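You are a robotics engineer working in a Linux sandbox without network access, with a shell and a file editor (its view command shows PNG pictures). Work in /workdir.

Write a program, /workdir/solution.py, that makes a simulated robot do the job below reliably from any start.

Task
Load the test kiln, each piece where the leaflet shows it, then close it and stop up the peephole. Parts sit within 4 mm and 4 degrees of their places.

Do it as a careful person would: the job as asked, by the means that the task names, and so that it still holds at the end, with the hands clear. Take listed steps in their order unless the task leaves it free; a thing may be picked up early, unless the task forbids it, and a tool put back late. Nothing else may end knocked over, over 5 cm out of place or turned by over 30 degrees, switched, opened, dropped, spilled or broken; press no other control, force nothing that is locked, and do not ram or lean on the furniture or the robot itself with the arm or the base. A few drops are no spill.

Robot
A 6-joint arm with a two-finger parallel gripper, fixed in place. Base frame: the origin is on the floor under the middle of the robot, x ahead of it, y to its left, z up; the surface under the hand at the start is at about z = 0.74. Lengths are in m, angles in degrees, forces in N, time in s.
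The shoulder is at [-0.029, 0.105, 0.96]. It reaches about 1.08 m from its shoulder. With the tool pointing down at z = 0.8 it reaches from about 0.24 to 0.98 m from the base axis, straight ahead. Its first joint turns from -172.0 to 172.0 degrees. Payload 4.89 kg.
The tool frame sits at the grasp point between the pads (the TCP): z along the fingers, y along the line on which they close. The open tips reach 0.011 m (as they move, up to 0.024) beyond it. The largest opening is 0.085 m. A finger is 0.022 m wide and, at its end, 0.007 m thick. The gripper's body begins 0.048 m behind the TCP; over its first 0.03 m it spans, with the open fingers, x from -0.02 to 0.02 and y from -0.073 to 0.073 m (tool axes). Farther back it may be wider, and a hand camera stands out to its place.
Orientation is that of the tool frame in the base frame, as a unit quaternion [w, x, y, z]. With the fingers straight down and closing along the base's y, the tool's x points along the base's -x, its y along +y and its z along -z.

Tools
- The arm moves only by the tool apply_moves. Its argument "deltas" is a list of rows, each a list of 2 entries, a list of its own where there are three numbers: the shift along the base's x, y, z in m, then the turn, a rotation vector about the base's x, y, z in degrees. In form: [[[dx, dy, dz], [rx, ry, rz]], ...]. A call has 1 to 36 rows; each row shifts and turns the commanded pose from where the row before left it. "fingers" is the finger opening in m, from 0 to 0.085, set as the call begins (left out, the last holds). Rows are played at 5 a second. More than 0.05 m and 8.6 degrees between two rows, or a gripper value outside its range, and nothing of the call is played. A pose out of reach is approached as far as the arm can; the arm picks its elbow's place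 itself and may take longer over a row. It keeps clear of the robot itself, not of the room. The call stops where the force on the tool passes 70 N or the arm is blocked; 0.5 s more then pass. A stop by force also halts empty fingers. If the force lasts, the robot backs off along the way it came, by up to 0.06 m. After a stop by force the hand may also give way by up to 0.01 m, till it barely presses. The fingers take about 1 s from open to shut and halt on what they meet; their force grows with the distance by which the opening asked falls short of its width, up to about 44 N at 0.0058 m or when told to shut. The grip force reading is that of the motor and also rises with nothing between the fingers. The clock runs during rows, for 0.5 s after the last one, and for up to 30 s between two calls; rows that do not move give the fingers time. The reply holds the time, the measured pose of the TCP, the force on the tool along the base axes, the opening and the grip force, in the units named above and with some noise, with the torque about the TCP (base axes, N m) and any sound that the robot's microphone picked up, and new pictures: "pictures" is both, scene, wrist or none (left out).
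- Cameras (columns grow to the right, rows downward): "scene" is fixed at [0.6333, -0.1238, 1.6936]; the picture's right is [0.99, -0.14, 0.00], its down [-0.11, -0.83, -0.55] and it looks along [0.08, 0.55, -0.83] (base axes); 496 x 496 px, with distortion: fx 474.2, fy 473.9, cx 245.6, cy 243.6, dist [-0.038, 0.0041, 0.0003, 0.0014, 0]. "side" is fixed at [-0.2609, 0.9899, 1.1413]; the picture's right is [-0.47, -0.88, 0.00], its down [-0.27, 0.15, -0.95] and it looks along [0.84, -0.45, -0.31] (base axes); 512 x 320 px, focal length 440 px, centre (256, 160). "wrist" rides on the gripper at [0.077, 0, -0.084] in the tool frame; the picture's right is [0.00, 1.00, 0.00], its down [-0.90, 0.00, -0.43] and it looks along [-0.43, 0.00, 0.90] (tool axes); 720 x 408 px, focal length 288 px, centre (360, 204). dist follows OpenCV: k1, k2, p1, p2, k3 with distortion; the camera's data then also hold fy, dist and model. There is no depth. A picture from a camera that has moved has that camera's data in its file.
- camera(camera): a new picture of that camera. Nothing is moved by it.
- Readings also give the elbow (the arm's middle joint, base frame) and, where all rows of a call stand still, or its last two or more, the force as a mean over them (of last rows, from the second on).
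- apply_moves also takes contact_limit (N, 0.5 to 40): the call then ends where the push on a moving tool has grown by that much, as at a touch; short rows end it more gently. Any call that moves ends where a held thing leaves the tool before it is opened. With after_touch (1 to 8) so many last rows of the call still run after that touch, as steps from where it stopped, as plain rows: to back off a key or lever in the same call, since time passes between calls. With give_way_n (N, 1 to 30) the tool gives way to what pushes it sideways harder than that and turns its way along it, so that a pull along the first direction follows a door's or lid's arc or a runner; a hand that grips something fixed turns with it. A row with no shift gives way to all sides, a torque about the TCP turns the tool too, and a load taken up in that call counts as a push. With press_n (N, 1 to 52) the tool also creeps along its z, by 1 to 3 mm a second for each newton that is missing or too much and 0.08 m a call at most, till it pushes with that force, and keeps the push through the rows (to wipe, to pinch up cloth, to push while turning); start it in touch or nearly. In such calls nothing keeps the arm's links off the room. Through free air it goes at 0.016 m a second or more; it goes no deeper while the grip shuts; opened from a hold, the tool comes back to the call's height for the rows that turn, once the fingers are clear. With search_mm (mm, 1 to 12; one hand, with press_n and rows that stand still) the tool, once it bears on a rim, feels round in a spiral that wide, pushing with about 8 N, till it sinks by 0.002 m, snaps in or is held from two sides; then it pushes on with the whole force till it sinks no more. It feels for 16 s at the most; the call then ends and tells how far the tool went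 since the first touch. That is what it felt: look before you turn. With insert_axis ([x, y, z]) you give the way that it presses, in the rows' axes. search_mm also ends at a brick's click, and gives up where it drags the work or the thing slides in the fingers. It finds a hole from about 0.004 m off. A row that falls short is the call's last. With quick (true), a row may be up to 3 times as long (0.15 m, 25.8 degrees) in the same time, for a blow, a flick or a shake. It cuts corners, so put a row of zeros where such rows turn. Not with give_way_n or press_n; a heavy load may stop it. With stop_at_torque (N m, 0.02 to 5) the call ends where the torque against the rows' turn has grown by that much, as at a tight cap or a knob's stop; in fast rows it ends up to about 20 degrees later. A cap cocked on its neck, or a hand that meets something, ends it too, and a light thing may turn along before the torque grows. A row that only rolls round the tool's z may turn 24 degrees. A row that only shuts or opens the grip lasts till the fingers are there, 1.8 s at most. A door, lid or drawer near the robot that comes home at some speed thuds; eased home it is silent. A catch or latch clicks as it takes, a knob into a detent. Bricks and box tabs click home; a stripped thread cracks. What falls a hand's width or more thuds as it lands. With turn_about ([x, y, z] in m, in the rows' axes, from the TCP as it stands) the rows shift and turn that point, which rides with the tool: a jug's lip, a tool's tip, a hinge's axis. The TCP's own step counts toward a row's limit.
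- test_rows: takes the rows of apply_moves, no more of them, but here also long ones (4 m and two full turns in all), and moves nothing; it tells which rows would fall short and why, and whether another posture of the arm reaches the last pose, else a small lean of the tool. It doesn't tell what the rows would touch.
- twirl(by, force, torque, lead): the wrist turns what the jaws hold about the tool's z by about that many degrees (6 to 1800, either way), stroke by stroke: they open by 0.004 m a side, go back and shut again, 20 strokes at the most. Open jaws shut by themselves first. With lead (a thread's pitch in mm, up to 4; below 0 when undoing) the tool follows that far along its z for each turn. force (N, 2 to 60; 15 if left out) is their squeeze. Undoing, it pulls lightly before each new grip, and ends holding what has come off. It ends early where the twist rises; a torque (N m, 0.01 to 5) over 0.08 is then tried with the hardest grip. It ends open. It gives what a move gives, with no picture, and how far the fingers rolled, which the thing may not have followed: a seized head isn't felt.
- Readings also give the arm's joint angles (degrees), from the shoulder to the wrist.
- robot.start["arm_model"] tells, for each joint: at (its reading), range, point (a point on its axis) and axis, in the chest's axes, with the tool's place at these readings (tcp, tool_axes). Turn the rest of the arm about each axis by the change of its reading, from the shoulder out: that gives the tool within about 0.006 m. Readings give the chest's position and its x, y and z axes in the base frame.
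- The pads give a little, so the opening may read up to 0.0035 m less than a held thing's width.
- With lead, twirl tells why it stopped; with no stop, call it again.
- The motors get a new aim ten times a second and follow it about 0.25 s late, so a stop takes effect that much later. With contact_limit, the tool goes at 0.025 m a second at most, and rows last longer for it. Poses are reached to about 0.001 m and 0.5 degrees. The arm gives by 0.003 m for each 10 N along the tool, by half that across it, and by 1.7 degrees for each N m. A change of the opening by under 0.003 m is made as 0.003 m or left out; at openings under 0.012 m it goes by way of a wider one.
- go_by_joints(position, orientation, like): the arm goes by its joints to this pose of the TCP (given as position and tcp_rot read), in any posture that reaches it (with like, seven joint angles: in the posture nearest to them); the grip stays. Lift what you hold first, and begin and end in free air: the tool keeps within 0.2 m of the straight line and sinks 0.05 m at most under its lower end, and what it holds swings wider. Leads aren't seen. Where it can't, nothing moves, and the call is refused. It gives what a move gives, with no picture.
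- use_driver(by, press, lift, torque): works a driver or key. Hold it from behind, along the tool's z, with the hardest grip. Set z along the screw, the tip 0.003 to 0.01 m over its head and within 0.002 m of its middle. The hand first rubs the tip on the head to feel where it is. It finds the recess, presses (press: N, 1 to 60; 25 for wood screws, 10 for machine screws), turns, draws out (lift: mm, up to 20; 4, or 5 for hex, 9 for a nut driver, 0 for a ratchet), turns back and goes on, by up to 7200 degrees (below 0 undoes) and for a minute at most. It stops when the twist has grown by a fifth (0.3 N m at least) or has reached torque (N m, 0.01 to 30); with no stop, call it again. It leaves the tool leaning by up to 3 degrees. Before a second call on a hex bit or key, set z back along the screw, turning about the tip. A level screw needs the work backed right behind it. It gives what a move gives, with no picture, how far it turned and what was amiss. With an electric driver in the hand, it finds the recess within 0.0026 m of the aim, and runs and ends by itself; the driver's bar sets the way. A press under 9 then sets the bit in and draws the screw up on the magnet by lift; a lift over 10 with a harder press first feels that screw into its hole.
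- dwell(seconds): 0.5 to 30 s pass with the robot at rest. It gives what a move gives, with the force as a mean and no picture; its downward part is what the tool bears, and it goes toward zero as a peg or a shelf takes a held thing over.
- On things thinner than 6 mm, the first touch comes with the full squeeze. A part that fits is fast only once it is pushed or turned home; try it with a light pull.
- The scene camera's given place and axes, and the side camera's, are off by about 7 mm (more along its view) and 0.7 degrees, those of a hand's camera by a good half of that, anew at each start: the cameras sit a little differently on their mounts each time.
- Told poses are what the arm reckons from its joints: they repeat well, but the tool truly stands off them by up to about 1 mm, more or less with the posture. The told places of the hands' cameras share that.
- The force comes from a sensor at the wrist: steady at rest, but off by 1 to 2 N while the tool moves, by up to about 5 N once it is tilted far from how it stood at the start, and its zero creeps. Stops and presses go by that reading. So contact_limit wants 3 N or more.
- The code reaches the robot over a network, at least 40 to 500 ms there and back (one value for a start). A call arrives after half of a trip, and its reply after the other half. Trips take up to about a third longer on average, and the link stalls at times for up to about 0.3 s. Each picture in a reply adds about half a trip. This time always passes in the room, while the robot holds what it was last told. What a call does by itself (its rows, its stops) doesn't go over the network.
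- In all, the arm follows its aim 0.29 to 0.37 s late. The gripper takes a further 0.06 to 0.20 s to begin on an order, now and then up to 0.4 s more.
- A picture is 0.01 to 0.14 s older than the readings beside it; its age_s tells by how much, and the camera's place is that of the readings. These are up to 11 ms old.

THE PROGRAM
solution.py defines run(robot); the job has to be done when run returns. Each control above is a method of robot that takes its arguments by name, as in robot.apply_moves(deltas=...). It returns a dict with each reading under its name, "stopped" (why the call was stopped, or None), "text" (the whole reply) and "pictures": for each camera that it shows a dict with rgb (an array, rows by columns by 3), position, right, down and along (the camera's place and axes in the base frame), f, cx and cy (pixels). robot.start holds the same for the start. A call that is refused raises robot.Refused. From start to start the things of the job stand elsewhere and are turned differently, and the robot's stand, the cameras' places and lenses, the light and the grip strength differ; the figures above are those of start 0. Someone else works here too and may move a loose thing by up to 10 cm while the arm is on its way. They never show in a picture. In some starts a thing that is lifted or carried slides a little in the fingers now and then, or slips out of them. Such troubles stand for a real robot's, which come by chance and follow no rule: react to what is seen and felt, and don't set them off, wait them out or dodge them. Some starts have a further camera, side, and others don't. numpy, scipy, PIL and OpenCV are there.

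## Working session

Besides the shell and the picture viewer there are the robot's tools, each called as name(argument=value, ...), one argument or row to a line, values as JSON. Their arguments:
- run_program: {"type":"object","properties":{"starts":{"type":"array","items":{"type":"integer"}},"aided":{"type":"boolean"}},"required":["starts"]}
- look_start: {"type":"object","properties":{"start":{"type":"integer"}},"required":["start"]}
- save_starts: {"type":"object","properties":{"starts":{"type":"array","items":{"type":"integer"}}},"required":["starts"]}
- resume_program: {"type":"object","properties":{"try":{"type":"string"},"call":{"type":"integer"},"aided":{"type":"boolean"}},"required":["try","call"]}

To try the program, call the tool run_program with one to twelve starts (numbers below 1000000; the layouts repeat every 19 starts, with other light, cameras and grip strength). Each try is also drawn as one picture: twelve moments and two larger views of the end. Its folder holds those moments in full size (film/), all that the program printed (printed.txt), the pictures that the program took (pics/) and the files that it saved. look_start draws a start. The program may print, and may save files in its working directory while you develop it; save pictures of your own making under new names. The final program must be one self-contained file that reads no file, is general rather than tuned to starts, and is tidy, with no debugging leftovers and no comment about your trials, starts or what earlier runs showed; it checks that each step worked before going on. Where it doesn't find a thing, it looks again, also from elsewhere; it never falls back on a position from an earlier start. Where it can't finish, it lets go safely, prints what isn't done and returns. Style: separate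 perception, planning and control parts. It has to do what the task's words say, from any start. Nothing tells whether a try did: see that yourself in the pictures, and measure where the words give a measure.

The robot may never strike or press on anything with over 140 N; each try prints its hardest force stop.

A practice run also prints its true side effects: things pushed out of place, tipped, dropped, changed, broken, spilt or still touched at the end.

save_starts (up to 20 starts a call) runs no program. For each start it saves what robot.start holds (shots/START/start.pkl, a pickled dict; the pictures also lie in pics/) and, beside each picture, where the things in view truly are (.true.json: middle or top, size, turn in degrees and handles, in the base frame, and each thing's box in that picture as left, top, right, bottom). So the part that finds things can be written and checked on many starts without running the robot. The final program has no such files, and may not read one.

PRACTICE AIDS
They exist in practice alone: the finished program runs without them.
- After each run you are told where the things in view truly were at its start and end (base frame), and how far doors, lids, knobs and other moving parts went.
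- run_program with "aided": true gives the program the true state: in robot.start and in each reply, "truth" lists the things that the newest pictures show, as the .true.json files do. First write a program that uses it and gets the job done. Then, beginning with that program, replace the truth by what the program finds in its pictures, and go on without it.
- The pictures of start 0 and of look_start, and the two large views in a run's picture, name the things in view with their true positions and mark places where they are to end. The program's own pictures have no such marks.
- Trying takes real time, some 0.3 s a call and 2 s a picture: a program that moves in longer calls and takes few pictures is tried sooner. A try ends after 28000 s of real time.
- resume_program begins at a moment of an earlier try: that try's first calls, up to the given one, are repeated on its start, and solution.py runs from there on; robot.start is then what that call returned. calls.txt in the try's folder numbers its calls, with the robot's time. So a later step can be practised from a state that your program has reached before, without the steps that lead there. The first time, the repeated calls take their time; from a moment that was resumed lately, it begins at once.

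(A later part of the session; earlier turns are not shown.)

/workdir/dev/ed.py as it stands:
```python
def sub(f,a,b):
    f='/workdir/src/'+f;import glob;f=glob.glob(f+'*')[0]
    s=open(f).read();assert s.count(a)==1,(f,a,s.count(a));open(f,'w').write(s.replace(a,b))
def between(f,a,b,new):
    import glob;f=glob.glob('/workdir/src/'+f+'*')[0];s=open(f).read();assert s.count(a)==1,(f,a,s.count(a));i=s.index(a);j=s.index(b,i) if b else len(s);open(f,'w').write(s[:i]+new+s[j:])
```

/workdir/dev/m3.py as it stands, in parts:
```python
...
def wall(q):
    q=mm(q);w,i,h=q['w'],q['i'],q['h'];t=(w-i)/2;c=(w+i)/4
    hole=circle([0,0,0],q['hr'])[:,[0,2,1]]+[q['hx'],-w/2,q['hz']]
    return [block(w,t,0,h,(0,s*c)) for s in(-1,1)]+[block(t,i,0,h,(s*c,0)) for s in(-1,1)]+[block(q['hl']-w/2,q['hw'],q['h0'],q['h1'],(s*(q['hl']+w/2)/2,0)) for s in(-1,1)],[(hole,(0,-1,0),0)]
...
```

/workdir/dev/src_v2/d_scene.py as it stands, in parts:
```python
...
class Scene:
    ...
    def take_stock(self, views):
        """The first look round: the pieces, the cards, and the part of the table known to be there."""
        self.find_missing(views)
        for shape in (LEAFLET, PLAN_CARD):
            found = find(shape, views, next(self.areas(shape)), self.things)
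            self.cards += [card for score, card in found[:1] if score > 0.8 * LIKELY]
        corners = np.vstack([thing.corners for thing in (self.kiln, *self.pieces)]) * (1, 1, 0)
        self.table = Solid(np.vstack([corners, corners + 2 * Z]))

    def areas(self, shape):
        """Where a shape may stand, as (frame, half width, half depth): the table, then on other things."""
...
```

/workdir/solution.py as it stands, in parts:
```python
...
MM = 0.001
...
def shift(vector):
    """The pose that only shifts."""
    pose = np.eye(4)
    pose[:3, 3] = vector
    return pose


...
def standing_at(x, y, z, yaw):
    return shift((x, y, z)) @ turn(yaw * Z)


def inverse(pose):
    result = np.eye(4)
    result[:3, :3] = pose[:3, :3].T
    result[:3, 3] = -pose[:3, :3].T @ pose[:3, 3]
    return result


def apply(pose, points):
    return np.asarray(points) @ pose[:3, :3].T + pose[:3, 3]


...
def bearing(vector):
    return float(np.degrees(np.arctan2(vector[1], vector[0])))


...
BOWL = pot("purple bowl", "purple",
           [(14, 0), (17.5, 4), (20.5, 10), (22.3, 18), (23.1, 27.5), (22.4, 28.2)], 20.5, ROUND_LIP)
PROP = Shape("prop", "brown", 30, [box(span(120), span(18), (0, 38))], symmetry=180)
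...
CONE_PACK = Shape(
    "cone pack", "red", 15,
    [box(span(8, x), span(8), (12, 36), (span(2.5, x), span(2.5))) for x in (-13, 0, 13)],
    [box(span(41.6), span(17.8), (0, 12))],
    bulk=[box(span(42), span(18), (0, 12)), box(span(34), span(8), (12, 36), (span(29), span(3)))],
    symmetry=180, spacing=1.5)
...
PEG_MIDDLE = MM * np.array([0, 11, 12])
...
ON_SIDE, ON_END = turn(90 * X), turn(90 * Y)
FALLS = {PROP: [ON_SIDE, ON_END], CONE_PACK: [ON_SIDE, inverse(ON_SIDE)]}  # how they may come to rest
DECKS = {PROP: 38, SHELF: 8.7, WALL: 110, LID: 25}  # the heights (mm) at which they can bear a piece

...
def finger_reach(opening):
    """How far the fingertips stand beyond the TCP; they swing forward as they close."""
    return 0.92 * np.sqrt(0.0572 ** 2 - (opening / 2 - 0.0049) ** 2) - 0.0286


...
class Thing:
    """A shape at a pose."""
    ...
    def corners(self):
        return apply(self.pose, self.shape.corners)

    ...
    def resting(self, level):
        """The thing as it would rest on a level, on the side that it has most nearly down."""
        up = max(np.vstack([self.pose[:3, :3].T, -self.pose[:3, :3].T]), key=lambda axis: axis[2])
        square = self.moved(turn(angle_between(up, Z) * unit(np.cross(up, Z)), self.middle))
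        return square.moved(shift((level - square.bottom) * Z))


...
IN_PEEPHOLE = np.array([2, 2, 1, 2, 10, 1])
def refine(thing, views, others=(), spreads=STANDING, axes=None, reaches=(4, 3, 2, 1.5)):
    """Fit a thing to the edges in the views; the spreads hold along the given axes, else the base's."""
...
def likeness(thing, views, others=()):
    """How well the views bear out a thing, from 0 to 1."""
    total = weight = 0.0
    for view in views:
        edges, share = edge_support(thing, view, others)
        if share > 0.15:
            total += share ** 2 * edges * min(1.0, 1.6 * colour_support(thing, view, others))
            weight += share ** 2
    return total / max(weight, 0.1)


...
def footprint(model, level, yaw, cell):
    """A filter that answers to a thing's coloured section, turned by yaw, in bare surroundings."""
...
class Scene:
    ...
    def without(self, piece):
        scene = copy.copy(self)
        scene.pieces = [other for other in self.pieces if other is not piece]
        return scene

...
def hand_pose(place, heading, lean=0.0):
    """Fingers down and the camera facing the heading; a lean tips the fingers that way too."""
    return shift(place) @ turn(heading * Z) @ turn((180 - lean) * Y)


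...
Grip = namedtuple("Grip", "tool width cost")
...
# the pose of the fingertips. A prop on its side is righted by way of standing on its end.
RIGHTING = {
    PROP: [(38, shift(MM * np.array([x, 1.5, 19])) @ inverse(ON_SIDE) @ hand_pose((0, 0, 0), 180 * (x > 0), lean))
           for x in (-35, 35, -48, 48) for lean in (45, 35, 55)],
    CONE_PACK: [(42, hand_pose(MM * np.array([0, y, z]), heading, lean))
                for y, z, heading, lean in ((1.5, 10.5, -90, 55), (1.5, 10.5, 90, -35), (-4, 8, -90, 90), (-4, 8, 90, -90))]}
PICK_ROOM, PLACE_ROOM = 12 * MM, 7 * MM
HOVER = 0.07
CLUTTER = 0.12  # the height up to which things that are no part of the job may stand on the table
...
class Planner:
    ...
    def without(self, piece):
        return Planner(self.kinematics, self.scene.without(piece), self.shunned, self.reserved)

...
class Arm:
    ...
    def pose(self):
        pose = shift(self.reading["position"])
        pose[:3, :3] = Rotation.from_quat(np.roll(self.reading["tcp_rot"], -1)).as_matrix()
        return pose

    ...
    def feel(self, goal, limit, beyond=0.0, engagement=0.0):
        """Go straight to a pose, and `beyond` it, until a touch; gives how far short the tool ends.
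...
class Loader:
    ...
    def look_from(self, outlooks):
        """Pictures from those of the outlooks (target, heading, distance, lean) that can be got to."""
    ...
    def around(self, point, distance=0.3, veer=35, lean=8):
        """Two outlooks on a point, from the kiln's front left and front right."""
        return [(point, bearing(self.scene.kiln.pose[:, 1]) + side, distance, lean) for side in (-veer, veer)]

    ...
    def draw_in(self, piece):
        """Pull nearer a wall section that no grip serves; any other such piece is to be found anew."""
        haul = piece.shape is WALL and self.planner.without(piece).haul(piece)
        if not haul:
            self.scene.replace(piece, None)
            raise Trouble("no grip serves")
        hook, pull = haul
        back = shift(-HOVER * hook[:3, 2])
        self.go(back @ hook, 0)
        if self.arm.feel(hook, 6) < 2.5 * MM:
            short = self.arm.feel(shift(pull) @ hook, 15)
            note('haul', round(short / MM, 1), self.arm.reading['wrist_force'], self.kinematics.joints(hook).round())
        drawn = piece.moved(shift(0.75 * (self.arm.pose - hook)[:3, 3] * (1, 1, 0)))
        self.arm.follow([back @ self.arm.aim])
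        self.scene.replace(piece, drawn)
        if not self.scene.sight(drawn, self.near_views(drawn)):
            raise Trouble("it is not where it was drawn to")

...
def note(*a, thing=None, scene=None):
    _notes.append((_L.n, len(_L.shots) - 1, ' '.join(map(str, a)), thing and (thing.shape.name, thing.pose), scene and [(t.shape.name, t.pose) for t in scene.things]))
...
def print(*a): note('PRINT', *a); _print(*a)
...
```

View /workdir/view/a.png

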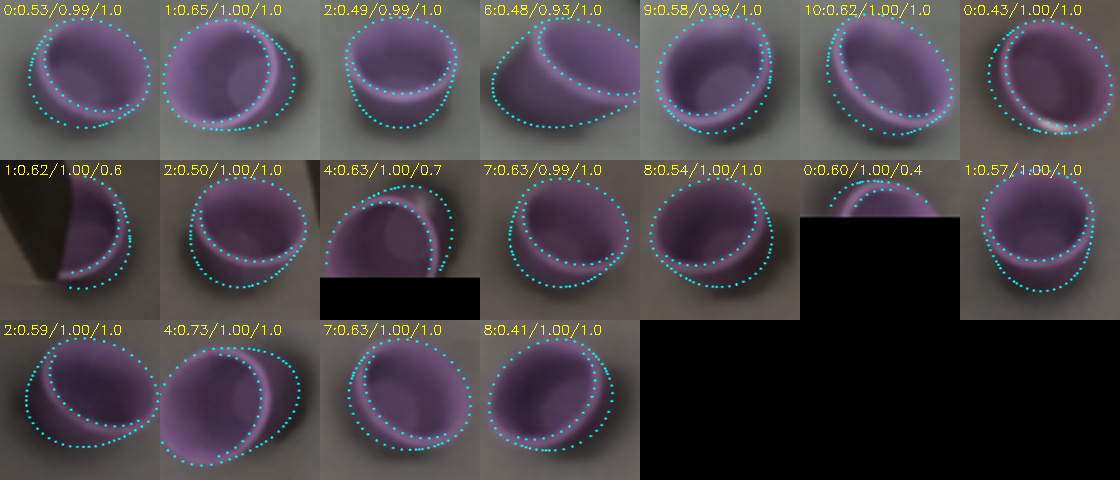

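```bash
cd /workdir && cat dev/slips.py | head -30; python dev/slips.py 15 | cut -c1-170 | head -40
```

```text
# all slip-outs of all logged runs: where, how high, outcome
exec(open('/workdir/dev/lib.py').read())
import os
tot=0
for d in sorted(glob.glob('/workdir/runs/*')):
    if not os.path.exists(d+'/log.pkl') or int(os.path.basename(d)[:3])<int(sys.argv[1]): continue
    try: L=pickle.load(open(d+'/log.pkl','rb'))
    except Exception: continue
    if not isinstance(L,dict) or 'calls' not in L: continue
    sc=[n[4] for n in L['notes'] if n[4]]
    if not sc: continue
    K=inverse(sc[0][0][1]);tot+=1
    for i,(n,name,kw,r) in enumerate(L['calls']):
        if 'left the tool' in (r.get('stopped') or ''):
            what=[t for m,_,t,_,_ in L['notes'] if m<=n and t.startswith('hold')][-1].split()[1]
            grip=[(m,t) for m,_,t,_,_ in L['notes'] if m<=n and t.startswith('grip')][-1]
            g=L['calls'][grip[0]-1][3]
            nxt=[t for m,_,t,_,_ in L['notes'] if m>n and t.startswith('found')][:1]
            print(os.path.basename(d),what,'calls since grip',n-grip[0],'row',r['stopped'].split()[3],'of',len(kw['deltas']),'dt',round(r['t']-g['t'],1),'from',(apply(K,g['position'])/MM).round(),'at',(apply(K,r['position'])/MM).round(),'F',g['finger_force'],nxt)
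print(tot,'runs')
016_start23 wall calls since grip 2 row 6: of 6 dt 2.7 from [-348.   -8.  101.] at [-348.   -9.  168.] F 17.0 ['found wall section 0.78 [-0.341  0.075  0.055] 0']
016_start24 cone calls since grip 3 row 6: of 15 dt 5.0 from [ 187. -132.   25.] at [ 163. -113.  184.] F 19.4 ['found cone pack 0.79 [ 0.197 -0.133  0.018] 0']
023_start41 lid calls since grip 2 row 6: of 6 dt 2.7 from [366.  46.  54.] at [366.  46. 118.] F 16.3 ['found lid 0.75 [0.367 0.048 0.026] 0']
023_start41 lid calls since grip 2 row 6: of 6 dt 2.8 from [366.  46.  54.] at [366.  46. 120.] F 19.8 ['found lid 0.84 [0.366 0.048 0.025] 0']
027_start103 shelf calls since grip 2 row 6: of 6 dt 3.2 from [-275.  -94.   24.] at [-275.  -94.   94.] F 23.1 ['found shelf 0.88 [-0.275 -0.091  0.004] 0']
027_start104 prop calls since grip 2 row 5: of 6 dt 3.2 from [-368. -142.   40.] at [-368. -142.   96.] F 21.7 ['found prop 0.91 [-0.368 -0.143  0.019] 0']
027_start111 shelf calls since grip 2 row 6: of 6 dt 2.8 from [-265. -104.   24.] at [-266. -104.   94.] F 39.0 ['found shelf 0.89 [-0.266 -0.106  0.004] 0']
027_start111 lid calls since grip 2 row 6: of 6 dt 2.8 from [327.  48.  53.] at [327.  48. 122.] F 39.0 ['found lid 0.89 [0.329 0.051 0.025] 0']
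029_start201 prop calls since grip 2 row 6: of 6 dt 2.6 from [-150.    0.   39.] at [-150.   -0.  106.] F 23.9 ['found prop 0.92 [-0.152 -0.     0.019] 0']
029_start202 prop calls since grip 2 row 6: of 6 dt 3.1 from [-448.  -82.   40.] at [-448.  -82.  108.] F 24.5 ['found prop 0.9 [-0.45  -0.084  0.019] 0']
029_start205 shelf calls since grip 3 row 11: of 11 dt 6.1 from [-176. -115.   23.] at [-35.   0. 173.] F 36.9 ['found shelf 0.76 [-0.143 -0.004  0.004] 0']
029_start205 shelf calls since grip 2 row 6: of 6 dt 3.3 from [-300. -100.   22.] at [-300. -100.   92.] F 37.5 ['found shelf 0.85 [-0.298 -0.098  0.004] 0']
029_start205 shelf calls since grip 2 row 6: of 6 dt 3.4 from [-300. -100.   22.] at [-300. -100.   92.] F 29.9 ['found shelf 0.54 [ 0.368 -0.057  0.029] 0']
031_start205 prop calls since grip 2 row 6: of 6 dt 3.0 from [-375. -173.   40.] at [-375. -172.  110.] F 33.3 ['found prop 0.87 [-0.37  -0.16   0.019] 0']
031_start213 prop calls since grip 2 row 6: of 6 dt 2.7 from [-360.  -88.   40.] at [-360.  -88.  106.] F 20.0 ['found prop 0.9 [-0.359 -0.084  0.019] 0']
031_start213 prop calls since grip 3 row 6: of 28 dt 4.7 from [-403. -163.   41.] at [-361. -173.  160.] F 19.4 ['found prop 0.52 [-0.025  0.007  0.1  ] 0']
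031_start220 shelf calls since grip 2 row 6: of 6 dt 3.0 from [ -69. -156.   22.] at [ -69. -156.   92.] F 32.0 ['found shelf 0.88 [-0.071 -0.157  0.004] 0']
031_start220 shelf calls since grip 3 row 6: of 16 dt 4.8 from [-350. -100.   23.] at [-305.  -73.  173.] F 31.9 ['found shelf 0.9 [-0.336 -0.092  0.004] 0']
031_start220 shelf calls since grip 3 row 5: of 16 dt 4.7 from [-336.  -92.   23.] at [-317.  -82.  173.] F 32.2 ['found shelf 0.92 [-0.336 -0.094  0.004] 0']
031_start220 shelf calls since grip 2 row 6: of 6 dt 3.0 from [-499. -100.   23.] at [-499. -100.   92.] F 32.8 ['found shelf 0.91 [-0.5   -0.101  0.004] 0']
031_start220 shelf calls since grip 3 row 23: of 24 dt 8.2 from [-499. -100.   22.] at [ 11.   5. 174.] F 32.4 ['found shelf 0.8 [-0.014  0.012  0.094] 0']
032_start221 prop calls since grip 2 row 5: of 6 dt 2.4 from [-449.  -81.   39.] at [-448.  -81.  102.] F 24.0 ['found prop 0.9 [-0.448 -0.082  0.019] 0']
032_start221 prop calls since grip 2 row 6: of 6 dt 2.8 from [-413. -180.   26.] at [-413. -181.   96.] F 22.6 ['found prop 0.79 [-0.465 -0.173  0.009] 90']
033_start226 prop calls since grip 3 row 5: of 17 dt 5.9 from [-294.  -40.   28.] at [-301.  -50.  152.] F 23.3 ['found prop 0.75 [-0.299 -0.032  0.009] 90']
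035_start234 lid calls since grip 2 row 6: of 6 dt 2.7 from [430.  48.  54.] at [430.  48. 124.] F 37.1 ['found lid 0.91 [0.432 0.049 0.026] 0']
035_start237 shelf calls since grip 2 row 6: of 6 dt 3.0 from [  46. -163.   23.] at [  45. -163.   92.] F 24.3 ['found shelf 0.89 [ 0.044 -0.165  0.004] 0']
035_start240 prop calls since grip 3 row 5: of 29 dt 5.1 from [-496. -193.   40.] at [-469. -172.  180.] F 23.7 ['found prop 0.81 [-0.511 -0.215  0.009] 90']
103 runs
```

```bash
cd /workdir && python - <<'E'
exec(open('/workdir/dev/ed.py').read())
sub('b','''DECKS = {''','''FAINT = {BOWL: 0.85, CONE_PACK: 0.92}  # the share of their outlines that isn't lost in their own shade
DECKS = {''')
sub('c','''    return total / max(weight, 0.1)
''','''    return total / max(weight, 0.1) / FAINT.get(thing.shape, 1)
''')
E
cat > dev/final.sh <<'E'
#!/bin/sh
# the final file: the sources without note() lines
cd /workdir && cat src/*.py | grep -v '^ *note(' > solution.py && python -c "import solution" && rm -rf __pycache__
E
sh dev/final.sh; grep -n "note" solution.py; wc solution.py; awk 'length>115{print FNR": "length}' solution.py; python -m pyflakes solution.py 2>&1 | head; python -m pycodestyle --version 2>&1 | head -1
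python - <<'E'
import ast,re,collections
s=open('/workdir/solution.py').read();t=ast.parse(s)
words=collections.Counter(re.findall(r'[A-Za-z_]\w*',s))
for n in ast.walk(t):
    if isinstance(n,(ast.FunctionDef,ast.ClassDef)) and words[n.name]<2: print('unused def',n.name)
    if isinstance(n,ast.Attribute) and isinstance(n.ctx,ast.Store) and words[n.attr]<2: print('unused attr',n.attr)
    if isinstance(n,ast.FunctionDef):
        st={x.id for x in ast.walk(n) if isinstance(x,ast.Name) and isinstance(x.ctx,ast.Store)}|{a.arg for a in n.args.args};ld={x.id for x in ast.walk(n) if isinstance(x,ast.Name) and isinstance(x.ctx,ast.Load)}
        if st-ld-{'_','self'}: print('unused local',n.name,st-ld-{'_','self'})
        if n.end_lineno-n.lineno>32: print('long',n.name,n.end_lineno-n.lineno)
for n in t.body:
    if isinstance(n,ast.Assign):
        for x in ast.walk(n):
            if isinstance(x,ast.Name) and isinstance(x.ctx,ast.Store) and words[x.id]<2: print('unused const',x.id)
E
```

```text
 1921 11422 93889 solution.py
834: 116
843: 116
857: 117
1195: 125
1219: 123
1387: 117
1406: 117
python3.13: No module named pyflakes
python3.13: No module named pycodestyle
unused local draw_in {'short'}
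long pick 34
```

```bash
cd /workdir && for n in 834 843 857 1195 1219 1387 1406; do sed -n "${n}p" solution.py; done; awk 'length>110' solution.py | wc -l; awk 'length>110 && length<=115{print FNR": "$0}' solution.py
```

```text
    """A shape in each way that it may rest at the origin, upright first, with the level of its coloured section."""
    half = max(np.linalg.norm(apply(model.pose, solid.corners)[:, :2], axis=1).max() for solid in solids) + 7 * cell
    merits = np.stack([cv2.filter2D(evidence, -1, footprint(model, level, yaw, cell), borderType=cv2.BORDER_CONSTANT)
                for y, z, heading, lean in ((1.5, 10.5, -90, 55), (1.5, 10.5, 90, -35), (-4, 8, -90, 90), (-4, 8, 90, -90))]}
    found += [Grip(tips @ shift(-finger_reach(width * MM) * Z), width * MM, 20) for width, tips in RIGHTING.get(shape, ())]
                rest = Thing(shape, standing_at(*point, bearing(thing.pose[:, 0]) + yaw) @ posture).resting(point[2])
                swept = np.vstack([np.vstack([body, wall.shell]) - share * pull * inward for share in (0.3, 0.6, 1)])
14
874:     return refine(rough, [view for view, share in zip(views, shares) if share > 0.1], others, reaches=(3, 2, 1.5))
987:         corners = apply(inverse(self.kiln.pose), np.vstack([thing.corners for thing in (self.kiln, *self.pieces)]))
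1129:         They keep `tuck` nearer than the farther end, and turn the way that keeps the last joint off its stops.
1192:     PROP: [(38, shift(MM * np.array([x, 1.5, 19])) @ inverse(ON_SIDE) @ hand_pose((0, 0, 0), 180 * (x > 0), lean))
1421:         levels = [tool[2, 3] + max(0, self.scene.level + CLUTTER - points[:, 2].min()) for tool, points in ends]
1731:         views = self.look_from(self.around(middle) + (self.around(middle, 0.28, 75, 45)[::-1] if below else []))
1890:             seated = refine(bung, views, self.scene.without(bung).things, IN_PEEPHOLE, target @ shift(PEG_MIDDLE))
```

```bash
cd /workdir && python - <<'E'
exec(open('/workdir/dev/ed.py').read())
sub('c','''    """A shape in each way that it may rest at the origin, upright first, with the level of its coloured section."""
''','''    """A shape at the origin in each way that it may rest, with the level of its coloured section."""
''')
sub('c','''    half = max(np.linalg.norm(apply(model.pose, solid.corners)[:, :2], axis=1).max() for solid in solids) + 7 * cell
''','''    corners = apply(model.pose, np.vstack([solid.corners for solid in solids]))
    half = np.linalg.norm(corners[:, :2], axis=1).max() + 7 * cell
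''')
sub('c','''    merits = np.stack([cv2.filter2D(evidence, -1, footprint(model, level, yaw, cell), borderType=cv2.BORDER_CONSTANT)
                       for yaw in shape.yaws])
''','''    kernels = (footprint(model, level, yaw, cell) for yaw in shape.yaws)
    merits = np.stack([cv2.filter2D(evidence, -1, each, borderType=cv2.BORDER_CONSTANT) for each in kernels])
''')
sub('c','''    return refine(rough, [view for view, share in zip(views, shares) if share > 0.1], others, reaches=(3, 2, 1.5))
''','''    showing = [view for view, share in zip(views, shares) if share > 0.1]
    return refine(rough, showing, others, reaches=(3, 2, 1.5))
''')
sub('d','''        corners = apply(inverse(self.kiln.pose), np.vstack([thing.corners for thing in (self.kiln, *self.pieces)]))
        self.worktop = corners[:, :2].min(axis=0), corners[:, :2].max(axis=0)
''','''        corners = np.vstack([thing.corners for thing in (self.kiln, *self.pieces)])
        local = apply(inverse(self.kiln.pose), corners)[:, :2]
        self.worktop = local.min(axis=0), local.max(axis=0)
''')
sub('e','''        They keep `tuck` nearer than the farther end, and turn the way that keeps the last joint off its stops.
''','''        They stay `tuck` nearer than the farther end, and turn the way that spares the last joint.
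''')
between('f','RIGHTING = {','PICK_ROOM, PLACE_ROOM =','''RIGHTING = {
    PROP: [(38, shift(MM * np.array([x, 1.5, 19])) @ inverse(ON_SIDE) @ hand_pose((0, 0, 0), heading, lean))
           for x, heading in ((-35, 0), (35, 180), (-48, 0), (48, 180)) for lean in (45, 35, 55)],
    CONE_PACK: [(42, hand_pose(MM * np.array([0, y, z]), way * 90, -way * lean + tip))
                for y, z, lean, tip in ((1.5, 10.5, 45, 10), (-4, 8, 90, 0)) for way in (-1, 1)]}
''')
sub('f','''    found += [Grip(tips @ shift(-finger_reach(width * MM) * Z), width * MM, 20) for width, tips in RIGHTING.get(shape, ())]
''','''    for width, tips in RIGHTING.get(shape, ()):
        found.append(Grip(tips @ shift(-finger_reach(width * MM) * Z), width * MM, 20))
''')
sub('f','''                rest = Thing(shape, standing_at(*point, bearing(thing.pose[:, 0]) + yaw) @ posture).resting(point[2])
''','''                pose = standing_at(*point, bearing(thing.pose[:, 0]) + yaw) @ posture
                rest = Thing(shape, pose).resting(point[2])
''')
sub('f','''                swept = np.vstack([np.vstack([body, wall.shell]) - share * pull * inward for share in (0.3, 0.6, 1)])
''','''                swept = np.vstack([points - share * pull * inward
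                                   for points in (body, wall.shell) for share in (0.3, 0.6, 1)])
''')
sub('f','''        levels = [tool[2, 3] + max(0, self.scene.level + CLUTTER - points[:, 2].min()) for tool, points in ends]
''','''        free_air = self.scene.level + CLUTTER
        levels = [tool[2, 3] + max(0, free_air - points[:, 2].min()) for tool, points in ends]
''')
sub('h','''        views = self.look_from(self.around(middle) + (self.around(middle, 0.28, 75, 45)[::-1] if below else []))
''','''        low_outlooks = self.around(middle, 0.28, 75, 45)[::-1] if below else []
        views = self.look_from(self.around(middle) + low_outlooks)
''')
sub('h','''            seated = refine(bung, views, self.scene.without(bung).things, IN_PEEPHOLE, target @ shift(PEG_MIDDLE))
''','''            others = self.scene.without(bung).things
            seated = refine(bung, views, others, IN_PEEPHOLE, target @ shift(PEG_MIDDLE))
''')
sub('h','''            short = self.arm.feel(shift(pull) @ hook, 15)
            note('haul', round(short / MM, 1), self''','''            self.arm.feel(shift(pull) @ hook, 15)
            note('haul', self''')
E
python - <<'E'
import glob,numpy as np
def load(d):
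    g={};exec(''.join(open(f).read() for f in sorted(glob.glob(d+'/*.py'))),g);return g
a,b=load('/workdir/dev/src_v3'),load('/workdir/src')
for n in ('PROP','CONE_PACK'):
    print(n,[np.allclose(x.tool,y.tool) for x,y in zip(a['grips'](a[n]),b['grips'](b[n]))].count(False),len(a['grips'](a[n])),len(b['grips'](b[n])))
E
sh dev/final.sh; awk 'length>110' solution.py | wc -l
```

```text
PROP 0 89 89
CONE_PACK 0 26 26
0
```

```bash
cd /workdir && python - <<'E'
exec(open('/workdir/dev/ed.py').read())
between('f','    CONE_PACK: [(42, hand_pose(','PICK_ROOM, PLACE_ROOM =','''    CONE_PACK: [(42, hand_pose(MM * np.array(tips), heading, lean))
                for tips, heading, lean in (((0, 1.5, 10.5), -90, 55), ((0, 1.5, 10.5), 90, -35),
                                            ((0, -4, 8), -90, 90), ((0, -4, 8), 90, -90))]}
''')
E
sh dev/final.sh; awk 'length>110' solution.py | wc -l; cp solution.py dev/final_037.py
```

```text
0
```

run_program(
  starts=[253,254,255,256,257,258,259,260,261,262,263,264],
)

```text
start 253: the program ran to its end; ended at 781 s after 299 calls; force stops 0; side effects: none; picture: runs/037_start253/film.png
truly, at the start (base frame, m): kiln prop middle [0.191, 0.754, 0.759], turned -40.0 degrees; kiln shelf middle [0.329, 0.698, 0.744], turned -52.0 degrees; kiln prop middle [0.242, 0.815, 0.759], turned 147.0 degrees; kiln shelf middle [0.403, 0.554, 0.744], turned 63.0 degrees; pink unfired dish middle [0.519, 0.465, 0.751], turned 103.0 degrees; yellow unfired dish middle [0.603, 0.38, 0.751], turned 51.0 degrees; blue unfired cup middle [0.734, 0.395, 0.759], turned 0.0 degrees; green unfired vase middle [0.712, 0.709, 0.761], turned 57.0 degrees; purple unfired bowl middle [0.785, 0.241, 0.754], turned -158.0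 degrees; witness cone pack middle [0.783, 0.473, 0.758], turned -168.0 degrees; kiln wall section middle [0.451, 0.854, 0.795], turned -39.0 degrees; kiln lid middle [0.948, 0.325, 0.766], turned 45.0 degrees; peephole bung middle [0.644, 0.441, 0.752], turned -45.0 degrees
truly, at the end (base frame, m): kiln prop middle [0.572, 0.559, 0.802], turned 135.0 degrees; kiln shelf middle [0.633, 0.569, 0.825], turned -45.0 degrees; kiln prop middle [0.644, 0.629, 0.802], turned -45.0 degrees; kiln shelf middle [0.583, 0.618, 0.825], turned 135.0 degrees; pink unfired dish middle [0.586, 0.617, 0.794], turned 107.0 degrees; yellow unfired dish middle [0.63, 0.572, 0.794], turned -31.0 degrees; blue unfired cup middle [0.606, 0.642, 0.849], turned -56.0 degrees; green unfired vase middle [0.656, 0.592, 0.851], turned 127.0 degrees; purple unfired bowl middle [0.56, 0.596, 0.844], turned -114.0 degrees; witness cone pack middle [0.609, 0.545, 0.848], turned 135.0 degrees; kiln wall section middle [0.608, 0.595, 0.83], turned -45.0 degrees; kiln lid middle [0.607, 0.594, 0.904], turned 45.0 degrees; peephole bung middle [0.565, 0.502, 0.848], turned -45.0 degrees; test kiln leaflet middle [0.829, 0.83, 0.873], turned -37.0 degrees
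shelf: a move was stopped in row 6: the held thing left the tool
The kiln is loaded and closed, and the peephole is stopped.

start 254: the program ran to its end; ended at 736 s after 311 calls; force stops 0; side effects: none; picture: runs/037_start254/film.png
truly, at the start (base frame, m): kiln prop middle [0.119, 0.641, 0.759], turned -42.0 degrees; kiln shelf middle [0.2, 0.689, 0.744], turned 59.0 degrees; kiln prop middle [0.091, 0.822, 0.759], turned -13.0 degrees; kiln shelf middle [0.306, 0.614, 0.744], turned -57.0 degrees; pink unfired dish middle [0.5, 0.274, 0.751], turned -69.0 degrees; yellow unfired dish middle [0.372, 0.391, 0.751], turned 7.0 degrees; blue unfired cup middle [0.633, 0.17, 0.759], turned 170.0 degrees; green unfired vase middle [0.666, 0.539, 0.761], turned 152.0 degrees; purple unfired bowl middle [0.3, 0.465, 0.754], turned -114.0 degrees; witness cone pack middle [0.66, 0.094, 0.758], turned 13.0 degrees; kiln wall section middle [0.309, 0.904, 0.795], turned 145.0 degrees; kiln lid middle [0.733, 0.347, 0.766], turned -60.0 degrees; peephole bung middle [0.85, 0.209, 0.752], turned -82.0 degrees
truly, at the end (base frame, m): kiln prop middle [0.502, 0.56, 0.802], turned -45.0 degrees; kiln shelf middle [0.491, 0.499, 0.825], turned -45.0 degrees; kiln prop middle [0.431, 0.488, 0.802], turned -45.0 degrees; kiln shelf middle [0.441, 0.548, 0.825], turned -45.0 degrees; pink unfired dish middle [0.445, 0.546, 0.794], turned -19.0 degrees; yellow unfired dish middle [0.489, 0.501, 0.794], turned -48.0 degrees; blue unfired cup middle [0.464, 0.571, 0.849], turned 175.0 degrees; green unfired vase middle [0.515, 0.522, 0.851], turned 160.0 degrees; purple unfired bowl middle [0.418, 0.525, 0.844], turned -82.0 degrees;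 witness cone pack middle [0.468, 0.475, 0.848], turned 135.0 degrees; kiln wall section middle [0.467, 0.524, 0.83], turned -45.0 degrees; kiln lid middle [0.466, 0.524, 0.904], turned -45.0 degrees; peephole bung middle [0.423, 0.431, 0.848], turned -45.0 degrees; test kiln leaflet middle [0.69, 0.743, 0.873], turned -39.0 degrees
pink dish: the fingers did not shut on the piece
The kiln is loaded and closed, and the peephole is stopped.

start 255: the program ran to its end; ended at 857 s after 307 calls; force stops 0; side effects: none; picture: runs/037_start255/film.png
truly, at the start (base frame, m): kiln prop middle [0.254, 0.719, 0.759], turned -20.0 degrees; kiln shelf middle [0.385, 0.689, 0.744], turned -41.0 degrees; kiln prop middle [0.299, 0.835, 0.759], turned -50.0 degrees; kiln shelf middle [0.442, 0.622, 0.744], turned -48.0 degrees; pink unfired dish middle [0.502, 0.465, 0.751], turned 115.0 degrees; yellow unfired dish middle [0.957, 0.128, 0.751], turned -14.0 degrees; blue unfired cup middle [0.726, 0.383, 0.759], turned -87.0 degrees; green unfired vase middle [0.747, 0.227, 0.761], turned 20.0 degrees; purple unfired bowl middle [0.853, 0.517, 0.754], turned -84.0 degrees; witness cone pack middle [0.836, 0.201, 0.758], turned 109.0 degrees; kiln wall section middle [0.466, 0.948, 0.795], turned -160.0 degrees; kiln lid middle [0.936, 0.349, 0.766], turned -54.0 degrees; peephole bung middle [0.694, 0.309, 0.752], turned -106.0 degrees
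truly, at the end (base frame, m): kiln prop middle [0.678, 0.595, 0.802], turned -45.0 degrees; kiln shelf middle [0.668, 0.533, 0.825], turned -45.0 degrees; kiln prop middle [0.608, 0.523, 0.802], turned 135.0 degrees; kiln shelf middle [0.619, 0.583, 0.825], turned -45.0 degrees; pink unfired dish middle [0.621, 0.58, 0.794], turned 107.0 degrees; yellow unfired dish middle [0.666, 0.537, 0.794], turned -13.0 degrees; blue unfired cup middle [0.642, 0.607, 0.849], turned -150.0 degrees; green unfired vase middle [0.691, 0.557, 0.851], turned 68.0 degrees; purple unfired bowl middle [0.596, 0.56, 0.844], turned -95.0 degrees; witness cone pack middle [0.644, 0.51, 0.848], turned 135.0 degrees; kiln wall section middle [0.644, 0.559, 0.83], turned -45.0 degrees; kiln lid middle [0.643, 0.559, 0.904], turned -45.0 degrees; peephole bung middle [0.601, 0.466, 0.848], turned -45.0 degrees; test kiln leaflet middle [0.882, 0.776, 0.873], turned -56.0 degrees
lid: the lid is not where it was
The kiln is loaded and closed, and the peephole is stopped.

start 256: the program ran to its end; ended at 846 s after 304 calls; force stops 0; side effects: none; picture: runs/037_start256/film.png
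truly, at the start (base frame, m): kiln prop middle [0.424, 0.741, 0.759], turned -60.0 degrees; kiln shelf middle [0.335, 0.682, 0.744], turned 130.0 degrees; kiln prop middle [0.248, 0.754, 0.759], turned -67.0 degrees; kiln shelf middle [0.524, 0.447, 0.744], turned 35.0 degrees; pink unfired dish middle [0.607, 0.371, 0.751], turned 152.0 degrees; yellow unfired dish middle [0.714, 0.309, 0.751], turned 79.0 degrees; blue unfired cup middle [0.775, 0.165, 0.759], turned -88.0 degrees; green unfired vase middle [0.699, 0.428, 0.761], turned -43.0 degrees; purple unfired bowl middle [0.788, 0.623, 0.754], turned -122.0 degrees; witness cone pack middle [0.764, 0.513, 0.758], turned -143.0 degrees; kiln wall section middle [0.493, 0.932, 0.795], turned 56.0 degrees; kiln lid middle [0.892, 0.378, 0.766], turned 150.0 degrees; peephole bung middle [0.732, 0.218, 0.752], turned 99.0 degrees
truly, at the end (base frame, m): kiln prop middle [0.643, 0.631, 0.802], turned 135.0 degrees; kiln shelf middle [0.633, 0.57, 0.825], turned 135.0 degrees; kiln prop middle [0.573, 0.558, 0.802], turned 135.0 degrees; kiln shelf middle [0.583, 0.618, 0.825], turned 135.0 degrees; pink unfired dish middle [0.586, 0.616, 0.794], turned -131.0 degrees; yellow unfired dish middle [0.63, 0.572, 0.794], turned 2.0 degrees; blue unfired cup middle [0.607, 0.642, 0.849], turned -62.0 degrees; green unfired vase middle [0.656, 0.592, 0.851], turned -8.0 degrees; purple unfired bowl middle [0.56, 0.596, 0.844], turned -166.0 degrees; witness cone pack middle [0.61, 0.546, 0.848], turned 135.0 degrees; kiln wall section middle [0.609, 0.595, 0.83], turned -45.0 degrees; kiln lid middle [0.609, 0.594, 0.904], turned 135.0 degrees; peephole bung middle [0.565, 0.502, 0.848], turned -45.0 degrees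; test kiln leaflet middle [0.849, 0.799, 0.873], turned -42.0 degrees
shelf: the fingers met something
The kiln is loaded and closed, and the peephole is stopped.

start 257: the program ran to its end; ended at 802 s after 278 calls; force stops 0; side effects: none; picture: runs/037_start257/film.png
truly, at the start (base frame, m): kiln prop middle [0.112, 0.723, 0.759], turned 120.0 degrees; kiln shelf middle [0.253, 0.609, 0.744], turned -28.0 degrees; kiln prop middle [0.181, 0.763, 0.759], turned -39.0 degrees; kiln shelf middle [0.342, 0.55, 0.744], turned 118.0 degrees; pink unfired dish middle [0.476, 0.362, 0.751], turned -5.0 degrees; yellow unfired dish middle [0.701, 0.173, 0.751], turned -59.0 degrees; blue unfired cup middle [0.726, 0.46, 0.759], turned -80.0 degrees; green unfired vase middle [0.426, 0.434, 0.761], turned 103.0 degrees; purple unfired bowl middle [0.566, 0.281, 0.754], turned 98.0 degrees; witness cone pack middle [0.64, 0.233, 0.758], turned 65.0 degrees; kiln wall section middle [0.316, 0.865, 0.795], turned 156.0 degrees; kiln lid middle [0.825, 0.331, 0.766], turned 127.0 degrees; peephole bung middle [0.761, 0.076, 0.752], turned 145.0 degrees
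truly, at the end (base frame, m): kiln prop middle [0.502, 0.489, 0.802], turned -45.0 degrees; kiln shelf middle [0.562, 0.499, 0.825], turned -45.0 degrees; kiln prop middle [0.573, 0.559, 0.802], turned -45.0 degrees; kiln shelf middle [0.513, 0.548, 0.825], turned 135.0 degrees; pink unfired dish middle [0.516, 0.545, 0.794], turned -32.0 degrees; yellow unfired dish middle [0.56, 0.501, 0.794], turned -78.0 degrees; blue unfired cup middle [0.536, 0.572, 0.849], turned -133.0 degrees; green unfired vase middle [0.585, 0.522, 0.851], turned 92.0 degrees; purple unfired bowl middle [0.489, 0.525, 0.844], turned -180.0 degrees; witness cone pack middle [0.539, 0.475, 0.848], turned 135.0 degrees; kiln wall section middle [0.538, 0.524, 0.83], turned -45.0 degrees; kiln lid middle [0.538, 0.524, 0.904], turned 135.0 degrees; peephole bung middle [0.495, 0.431, 0.848], turned -45.0 degrees; test kiln leaflet middle [0.723, 0.717, 0.873], turned -45.0 degrees
The kiln is loaded and closed, and the peephole is stopped.

start 258: the program ran to its end; ended at 716 s after 282 calls; force stops 0; side effects: none; picture: runs/037_start258/film.png
truly, at the start (base frame, m): kiln prop middle [0.784, 0.004, 0.759], turned 29.0 degrees; kiln shelf middle [0.615, -0.211, 0.744], turned -125.0 degrees; kiln prop middle [0.697, -0.261, 0.759], turned -136.0 degrees; kiln shelf middle [0.462, -0.307, 0.744], turned -54.0 degrees; pink unfired dish middle [0.345, -0.399, 0.751], turned 60.0 degrees; yellow unfired dish middle [0.114, -0.702, 0.751], turned -37.0 degrees; blue unfired cup middle [0.325, -0.492, 0.759], turned 54.0 degrees; green unfired vase middle [0.244, -0.5, 0.761], turned 133.0 degrees; purple unfired bowl middle [0.608, -0.607, 0.754],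 turned -46.0 degrees; witness cone pack middle [0.259, -0.835, 0.758], turned -67.0 degrees; kiln wall section middle [0.862, -0.311, 0.795], turned 40.0 degrees; kiln lid middle [0.352, -0.712, 0.766], turned -138.0 degrees; peephole bung middle [0.188, -0.615, 0.752], turned -21.0 degrees
truly, at the end (base frame, m): kiln prop middle [0.488, -0.43, 0.802], turned -135.0 degrees; kiln shelf middle [0.499, -0.491, 0.825], turned -135.0 degrees; kiln prop middle [0.559, -0.502, 0.802], turned -135.0 degrees; kiln shelf middle [0.547, -0.441, 0.825], turned 45.0 degrees; pink unfired dish middle [0.545, -0.445, 0.794], turned 68.0 degrees; yellow unfired dish middle [0.502, -0.488, 0.794], turned -32.0 degrees; blue unfired cup middle [0.572, -0.465, 0.849], turned 52.0 degrees; green unfired vase middle [0.522, -0.515, 0.851], turned -138.0 degrees; purple unfired bowl middle [0.525, -0.418, 0.844], turned -39.0 degrees; witness cone pack middle [0.475, -0.467, 0.848], turned 45.0 degrees; kiln wall section middle [0.523, -0.467, 0.83], turned -135.0 degrees; kiln lid middle [0.524, -0.467, 0.904], turned -134.0 degrees; peephole bung middle [0.43, -0.424, 0.848], turned -134.0 degrees; test kiln leaflet middle [0.734, -0.712, 0.873], turned -127.0 degrees
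The kiln is loaded and closed, and the peephole is stopped.

start 259: the program ran to its end; ended at 715 s after 274 calls; force stops 0; side effects: none; picture: runs/037_start259/film.png
truly, at the start (base frame, m): kiln prop middle [0.121, 0.667, 0.759], turned 129.0 degrees; kiln shelf middle [0.309, 0.575, 0.744], turned -47.0 degrees; kiln prop middle [0.233, 0.712, 0.759], turned -94.0 degrees; kiln shelf middle [0.401, 0.457, 0.744], turned -150.0 degrees; pink unfired dish middle [0.555, 0.303, 0.751], turned 148.0 degrees; yellow unfired dish middle [0.834, 0.022, 0.751], turned 27.0 degrees; blue unfired cup middle [0.59, 0.227, 0.759], turned 54.0 degrees; green unfired vase middle [0.46, 0.541, 0.761], turned -173.0 degrees; purple unfired bowl middle [0.815, 0.452, 0.754], turned -156.0 degrees; witness cone pack middle [0.907, 0.079, 0.758], turned -90.0 degrees; kiln wall section middle [0.43, 0.753, 0.795], turned -45.0 degrees; kiln lid middle [0.861, 0.241, 0.766], turned -36.0 degrees; peephole bung middle [0.718, 0.117, 0.752], turned -176.0 degrees
truly, at the end (base frame, m): kiln prop middle [0.573, 0.417, 0.802], turned -45.0 degrees; kiln shelf middle [0.633, 0.428, 0.825], turned -45.0 degrees; kiln prop middle [0.644, 0.489, 0.802], turned 135.0 degrees; kiln shelf middle [0.583, 0.477, 0.825], turned 135.0 degrees; pink unfired dish middle [0.586, 0.474, 0.794], turned 119.0 degrees; yellow unfired dish middle [0.63, 0.431, 0.794], turned -27.0 degrees; blue unfired cup middle [0.606, 0.501, 0.849], turned -11.0 degrees; green unfired vase middle [0.656, 0.451, 0.851], turned -125.0 degrees; purple unfired bowl middle [0.56, 0.454, 0.844], turned -180.0 degrees; witness cone pack middle [0.61, 0.405, 0.848], turned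 -45.0 degrees; kiln wall section middle [0.609, 0.453, 0.83], turned -45.0 degrees; kiln lid middle [0.608, 0.453, 0.904], turned -45.0 degrees; peephole bung middle [0.565, 0.36, 0.848], turned -45.0 degrees; test kiln leaflet middle [0.821, 0.674, 0.873], turned -47.0 degrees
The kiln is loaded and closed, and the peephole is stopped.

start 260: the program ran to its end; ended at 745 s after 291 calls; force stops 0; side effects: none; picture: runs/037_start260/film.png
truly, at the start (base frame, m): kiln prop middle [0.261, 0.613, 0.759], turned -44.0 degrees; kiln shelf middle [0.379, 0.572, 0.744], turned -42.0 degrees; kiln prop middle [0.274, 0.723, 0.759], turned 118.0 degrees; kiln shelf middle [0.434, 0.504, 0.744], turned -37.0 degrees; pink unfired dish middle [0.599, 0.287, 0.751], turned -35.0 degrees; yellow unfired dish middle [0.689, 0.261, 0.751], turned 28.0 degrees; blue unfired cup middle [0.549, 0.34, 0.759], turned 169.0 degrees; green unfired vase middle [0.794, 0.512, 0.761], turned -16.0 degrees; purple unfired bowl middle [0.748, 0.337, 0.754], turned 37.0 degrees; witness cone pack middle [0.747, 0.188, 0.758], turned -121.0 degrees; kiln wall section middle [0.479, 0.761, 0.795], turned -49.0 degrees; kiln lid middle [0.931, 0.283, 0.766], turned 143.0 degrees; peephole bung middle [0.841, 0.159, 0.752], turned -104.0 degrees
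truly, at the end (base frame, m): kiln prop middle [0.679, 0.524, 0.802], turned 135.0 degrees; kiln shelf middle [0.667, 0.463, 0.825], turned -45.0 degrees; kiln prop middle [0.607, 0.453, 0.802], turned -45.0 degrees; kiln shelf middle [0.618, 0.513, 0.825], turned -45.0 degrees; pink unfired dish middle [0.621, 0.51, 0.794], turned 6.0 degrees; yellow unfired dish middle [0.665, 0.466, 0.794], turned -15.0 degrees; blue unfired cup middle [0.642, 0.537, 0.849], turned 94.0 degrees; green unfired vase middle [0.691, 0.487, 0.851], turned -14.0 degrees; purple unfired bowl middle [0.595, 0.49, 0.844], turned 33.0 degrees; witness cone pack middle [0.644, 0.439, 0.848], turned -45.0 degrees; kiln wall section middle [0.644, 0.488, 0.83], turned -45.0 degrees; kiln lid middle [0.644, 0.487, 0.904], turned 135.0 degrees; peephole bung middle [0.6, 0.395, 0.848], turned -45.0 degrees; test kiln leaflet middle [0.827, 0.747, 0.873], turned -43.0 degrees
lid: the fingers did not shut on the piece
The kiln is loaded and closed, and the peephole is stopped.

start 261: the program ran to its end; ended at 654 s after 275 calls; force stops 0; side effects: none; picture: runs/037_start261/film.png
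truly, at the start (base frame, m): kiln prop middle [0.213, 0.639, 0.759], turned -47.0 degrees; kiln shelf middle [0.27, 0.544, 0.744], turned -42.0 degrees; kiln prop middle [0.078, 0.72, 0.759], turned 33.0 degrees; kiln shelf middle [0.392, 0.556, 0.744], turned -40.0 degrees; pink unfired dish middle [0.496, 0.259, 0.751], turned 152.0 degrees; yellow unfired dish middle [0.745, 0.054, 0.751], turned -155.0 degrees; blue unfired cup middle [0.875, 0.022, 0.759], turned -141.0 degrees; green unfired vase middle [0.751, 0.386, 0.761], turned -108.0 degrees; purple unfired bowl middle [0.642, 0.274, 0.754], turned 27.0 degrees; witness cone pack middle [0.689, 0.544, 0.758], turned 118.0 degrees; kiln wall section middle [0.333, 0.822, 0.795], turned -21.0 degrees; kiln lid middle [0.821, 0.245, 0.766], turned -46.0 degrees; peephole bung middle [0.653, 0.143, 0.752], turned 127.0 degrees
truly, at the end (base frame, m): kiln prop middle [0.573, 0.489, 0.802], turned 135.0 degrees; kiln shelf middle [0.563, 0.428, 0.825], turned -45.0 degrees; kiln prop middle [0.502, 0.416, 0.802], turned -45.0 degrees; kiln shelf middle [0.512, 0.477, 0.825], turned -45.0 degrees; pink unfired dish middle [0.515, 0.475, 0.794], turned 136.0 degrees; yellow unfired dish middle [0.559, 0.431, 0.794], turned 160.0 degrees; blue unfired cup middle [0.536, 0.501, 0.849], turned -108.0 degrees; green unfired vase middle [0.586, 0.452, 0.851], turned -47.0 degrees; purple unfired bowl middle [0.489, 0.454, 0.844], turned 123.0 degrees; witness cone pack middle [0.539, 0.405, 0.848], turned 135.0 degrees; kiln wall section middle [0.537, 0.454, 0.83], turned -45.0 degrees; kiln lid middle [0.537, 0.454, 0.904], turned -45.0 degrees; peephole bung middle [0.494, 0.361, 0.848], turned -45.0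 degrees; test kiln leaflet middle [0.769, 0.686, 0.873], turned -48.0 degrees
The kiln is loaded and closed, and the peephole is stopped.

start 262: the program ran to its end; ended at 751 s after 291 calls; force stops 0; side effects: none; picture: runs/037_start262/film.png
truly, at the start (base frame, m): kiln prop middle [0.292, 0.666, 0.759], turned -53.0 degrees; kiln shelf middle [0.416, 0.625, 0.744], turned -44.0 degrees; kiln prop middle [0.376, 0.88, 0.759], turned -104.0 degrees; kiln shelf middle [0.472, 0.566, 0.744], turned -55.0 degrees; pink unfired dish middle [0.512, 0.46, 0.751], turned -16.0 degrees; yellow unfired dish middle [0.612, 0.335, 0.751], turned 79.0 degrees; blue unfired cup middle [0.717, 0.359, 0.759], turned -156.0 degrees; green unfired vase middle [0.784, 0.252, 0.761], turned -155.0 degrees; purple unfired bowl middle [0.888, 0.404, 0.754], turned -45.0 degrees; witness cone pack middle [0.775, 0.166, 0.758], turned 159.0 degrees; kiln wall section middle [0.539, 0.785, 0.795], turned -46.0 degrees; kiln lid middle [0.995, 0.236, 0.766], turned -127.0 degrees; peephole bung middle [0.906, 0.09, 0.752], turned -75.0 degrees
truly, at the end (base frame, m): kiln prop middle [0.715, 0.559, 0.802], turned 135.0 degrees; kiln shelf middle [0.703, 0.499, 0.825], turned -45.0 degrees; kiln prop middle [0.643, 0.487, 0.802], turned 135.0 degrees; kiln shelf middle [0.653, 0.548, 0.825], turned -45.0 degrees; pink unfired dish middle [0.657, 0.546, 0.794], turned -21.0 degrees; yellow unfired dish middle [0.701, 0.502, 0.794], turned 21.0 degrees; blue unfired cup middle [0.677, 0.572, 0.849], turned -163.0 degrees; green unfired vase middle [0.727, 0.522, 0.851], turned -148.0 degrees; purple unfired bowl middle [0.631, 0.525, 0.844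], turned -48.0 degrees; witness cone pack middle [0.681, 0.476, 0.848], turned 135.0 degrees; kiln wall section middle [0.679, 0.525, 0.83], turned -45.0 degrees; kiln lid middle [0.678, 0.525, 0.904], turned -134.0 degrees; peephole bung middle [0.635, 0.432, 0.848], turned -46.0 degrees; test kiln leaflet middle [0.911, 0.756, 0.873], turned -48.0 degrees
The kiln is loaded and closed, and the peephole is stopped.

start 263: the program ran to its end; ended at 846 s after 334 calls; force stops 0; side effects: none; picture: runs/037_start263/film.png
truly, at the start (base frame, m): kiln prop middle [0.393, 0.773, 0.759], turned -43.0 degrees; kiln shelf middle [0.451, 0.6, 0.744], turned -39.0 degrees; kiln prop middle [0.348, 0.681, 0.759], turned -30.0 degrees; kiln shelf middle [0.648, 0.657, 0.744], turned 102.0 degrees; pink unfired dish middle [0.769, 0.316, 0.751], turned -94.0 degrees; yellow unfired dish middle [0.597, 0.372, 0.751], turned 80.0 degrees; blue unfired cup middle [0.887, 0.101, 0.759], turned 90.0 degrees; green unfired vase middle [0.711, 0.239, 0.761], turned 180.0 degrees; purple unfired bowl middle [0.501, 0.544, 0.754], turned 147.0 degrees; witness cone pack middle [1.028, 0.134, 0.758], turned -121.0 degrees; kiln wall section middle [0.553, 0.874, 0.795], turned -32.0 degrees; kiln lid middle [0.982, 0.293, 0.766], turned 135.0 degrees; peephole bung middle [0.913, 0.163, 0.752], turned 64.0 degrees
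truly, at the end (base frame, m): kiln prop middle [0.679, 0.452, 0.802], turned 135.0 degrees; kiln shelf middle [0.738, 0.463, 0.825], turned -45.0 degrees; kiln prop middle [0.75, 0.523, 0.802], turned -45.0 degrees; kiln shelf middle [0.688, 0.512, 0.825], turned 135.0 degrees; pink unfired dish middle [0.692, 0.51, 0.794], turned -53.0 degrees; yellow unfired dish middle [0.736, 0.466, 0.794], turned 10.0 degrees; blue unfired cup middle [0.713, 0.536, 0.849], turned 28.0 degrees; green unfired vase middle [0.763, 0.487, 0.851], turned 177.0 degrees; purple unfired bowl middle [0.665, 0.489, 0.844], turned 106.0 degrees; witness cone pack middle [0.715, 0.44, 0.848], turned -45.0 degrees; kiln wall section middle [0.714, 0.489, 0.83], turned -45.0 degrees; kiln lid middle [0.714, 0.488, 0.904], turned 135.0 degrees; peephole bung middle [0.672, 0.395, 0.848], turned -45.0 degrees; test kiln leaflet middle [0.925, 0.664, 0.873], turned -49.0 degrees
The kiln is loaded and closed, and the peephole is stopped.

start 264: the program ran to its end; ended at 1225 s after 518 calls; force stops 0; side effects: none; picture: runs/037_start264/film.png
truly, at the start (base frame, m): kiln prop middle [0.208, 0.658, 0.759], turned 133.0 degrees; kiln shelf middle [0.481, 0.633, 0.744], turned -51.0 degrees; kiln prop middle [0.327, 0.686, 0.759], turned 151.0 degrees; kiln shelf middle [0.442, 0.474, 0.744], turned -159.0 degrees; pink unfired dish middle [0.834, 0.1, 0.751], turned -165.0 degrees; yellow unfired dish middle [0.711, 0.325, 0.751], turned -112.0 degrees; blue unfired cup middle [0.728, 0.241, 0.759], turned 131.0 degrees; green unfired vase middle [0.533, 0.382, 0.761], turned -38.0 degrees; purple unfired bowl middle [0.846, 0.372, 0.754], turned -109.0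 degrees; witness cone pack middle [0.799, 0.171, 0.758], turned -35.0 degrees; kiln wall section middle [0.461, 0.87, 0.795], turned 27.0 degrees; kiln lid middle [0.962, 0.262, 0.766], turned 147.0 degrees; peephole bung middle [0.873, 0.033, 0.752], turned -153.0 degrees
truly, at the end (base frame, m): kiln prop middle [0.607, 0.453, 0.802], turned -45.0 degrees; kiln shelf middle [0.652, 0.473, 0.825], turned -45.0 degrees; kiln prop middle [0.679, 0.524, 0.802], turned 135.0 degrees; kiln shelf middle [0.618, 0.513, 0.825], turned 135.0 degrees; pink unfired dish middle [0.622, 0.51, 0.794], turned -101.0 degrees; yellow unfired dish middle [0.663, 0.468, 0.794], turned -98.0 degrees; blue unfired cup middle [0.64, 0.537, 0.849], turned 107.0 degrees; green unfired vase middle [0.765, 0.381, 0.76], turned -138.0 degrees; purple unfired bowl middle [0.596, 0.489, 0.844], turned -6.0 degrees; witness cone pack middle [0.629, 0.449, 0.848], turned -45.0 degrees; kiln wall section middle [0.643, 0.488, 0.83], turned -45.0 degrees; kiln lid middle [0.962, 0.262, 0.766], turned 147.0 degrees; peephole bung middle [0.873, 0.033, 0.752], turned -153.0 degrees; test kiln leaflet middle [0.882, 0.702, 0.873], turned -58.0 degrees
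lid: something in the kiln is out of place
green vase: it is nowhere to be seen
green vase: it is nowhere to be seen
green vase: it is nowhere to be seen
green vase: it is nowhere to be seen
green vase: it is nowhere to be seen
green vase: it is nowhere to be seen
green vase: it is nowhere to be seen
Given up (too many attempts). Not in place: green vase, blue cup, cone pack, lid, bung.
```

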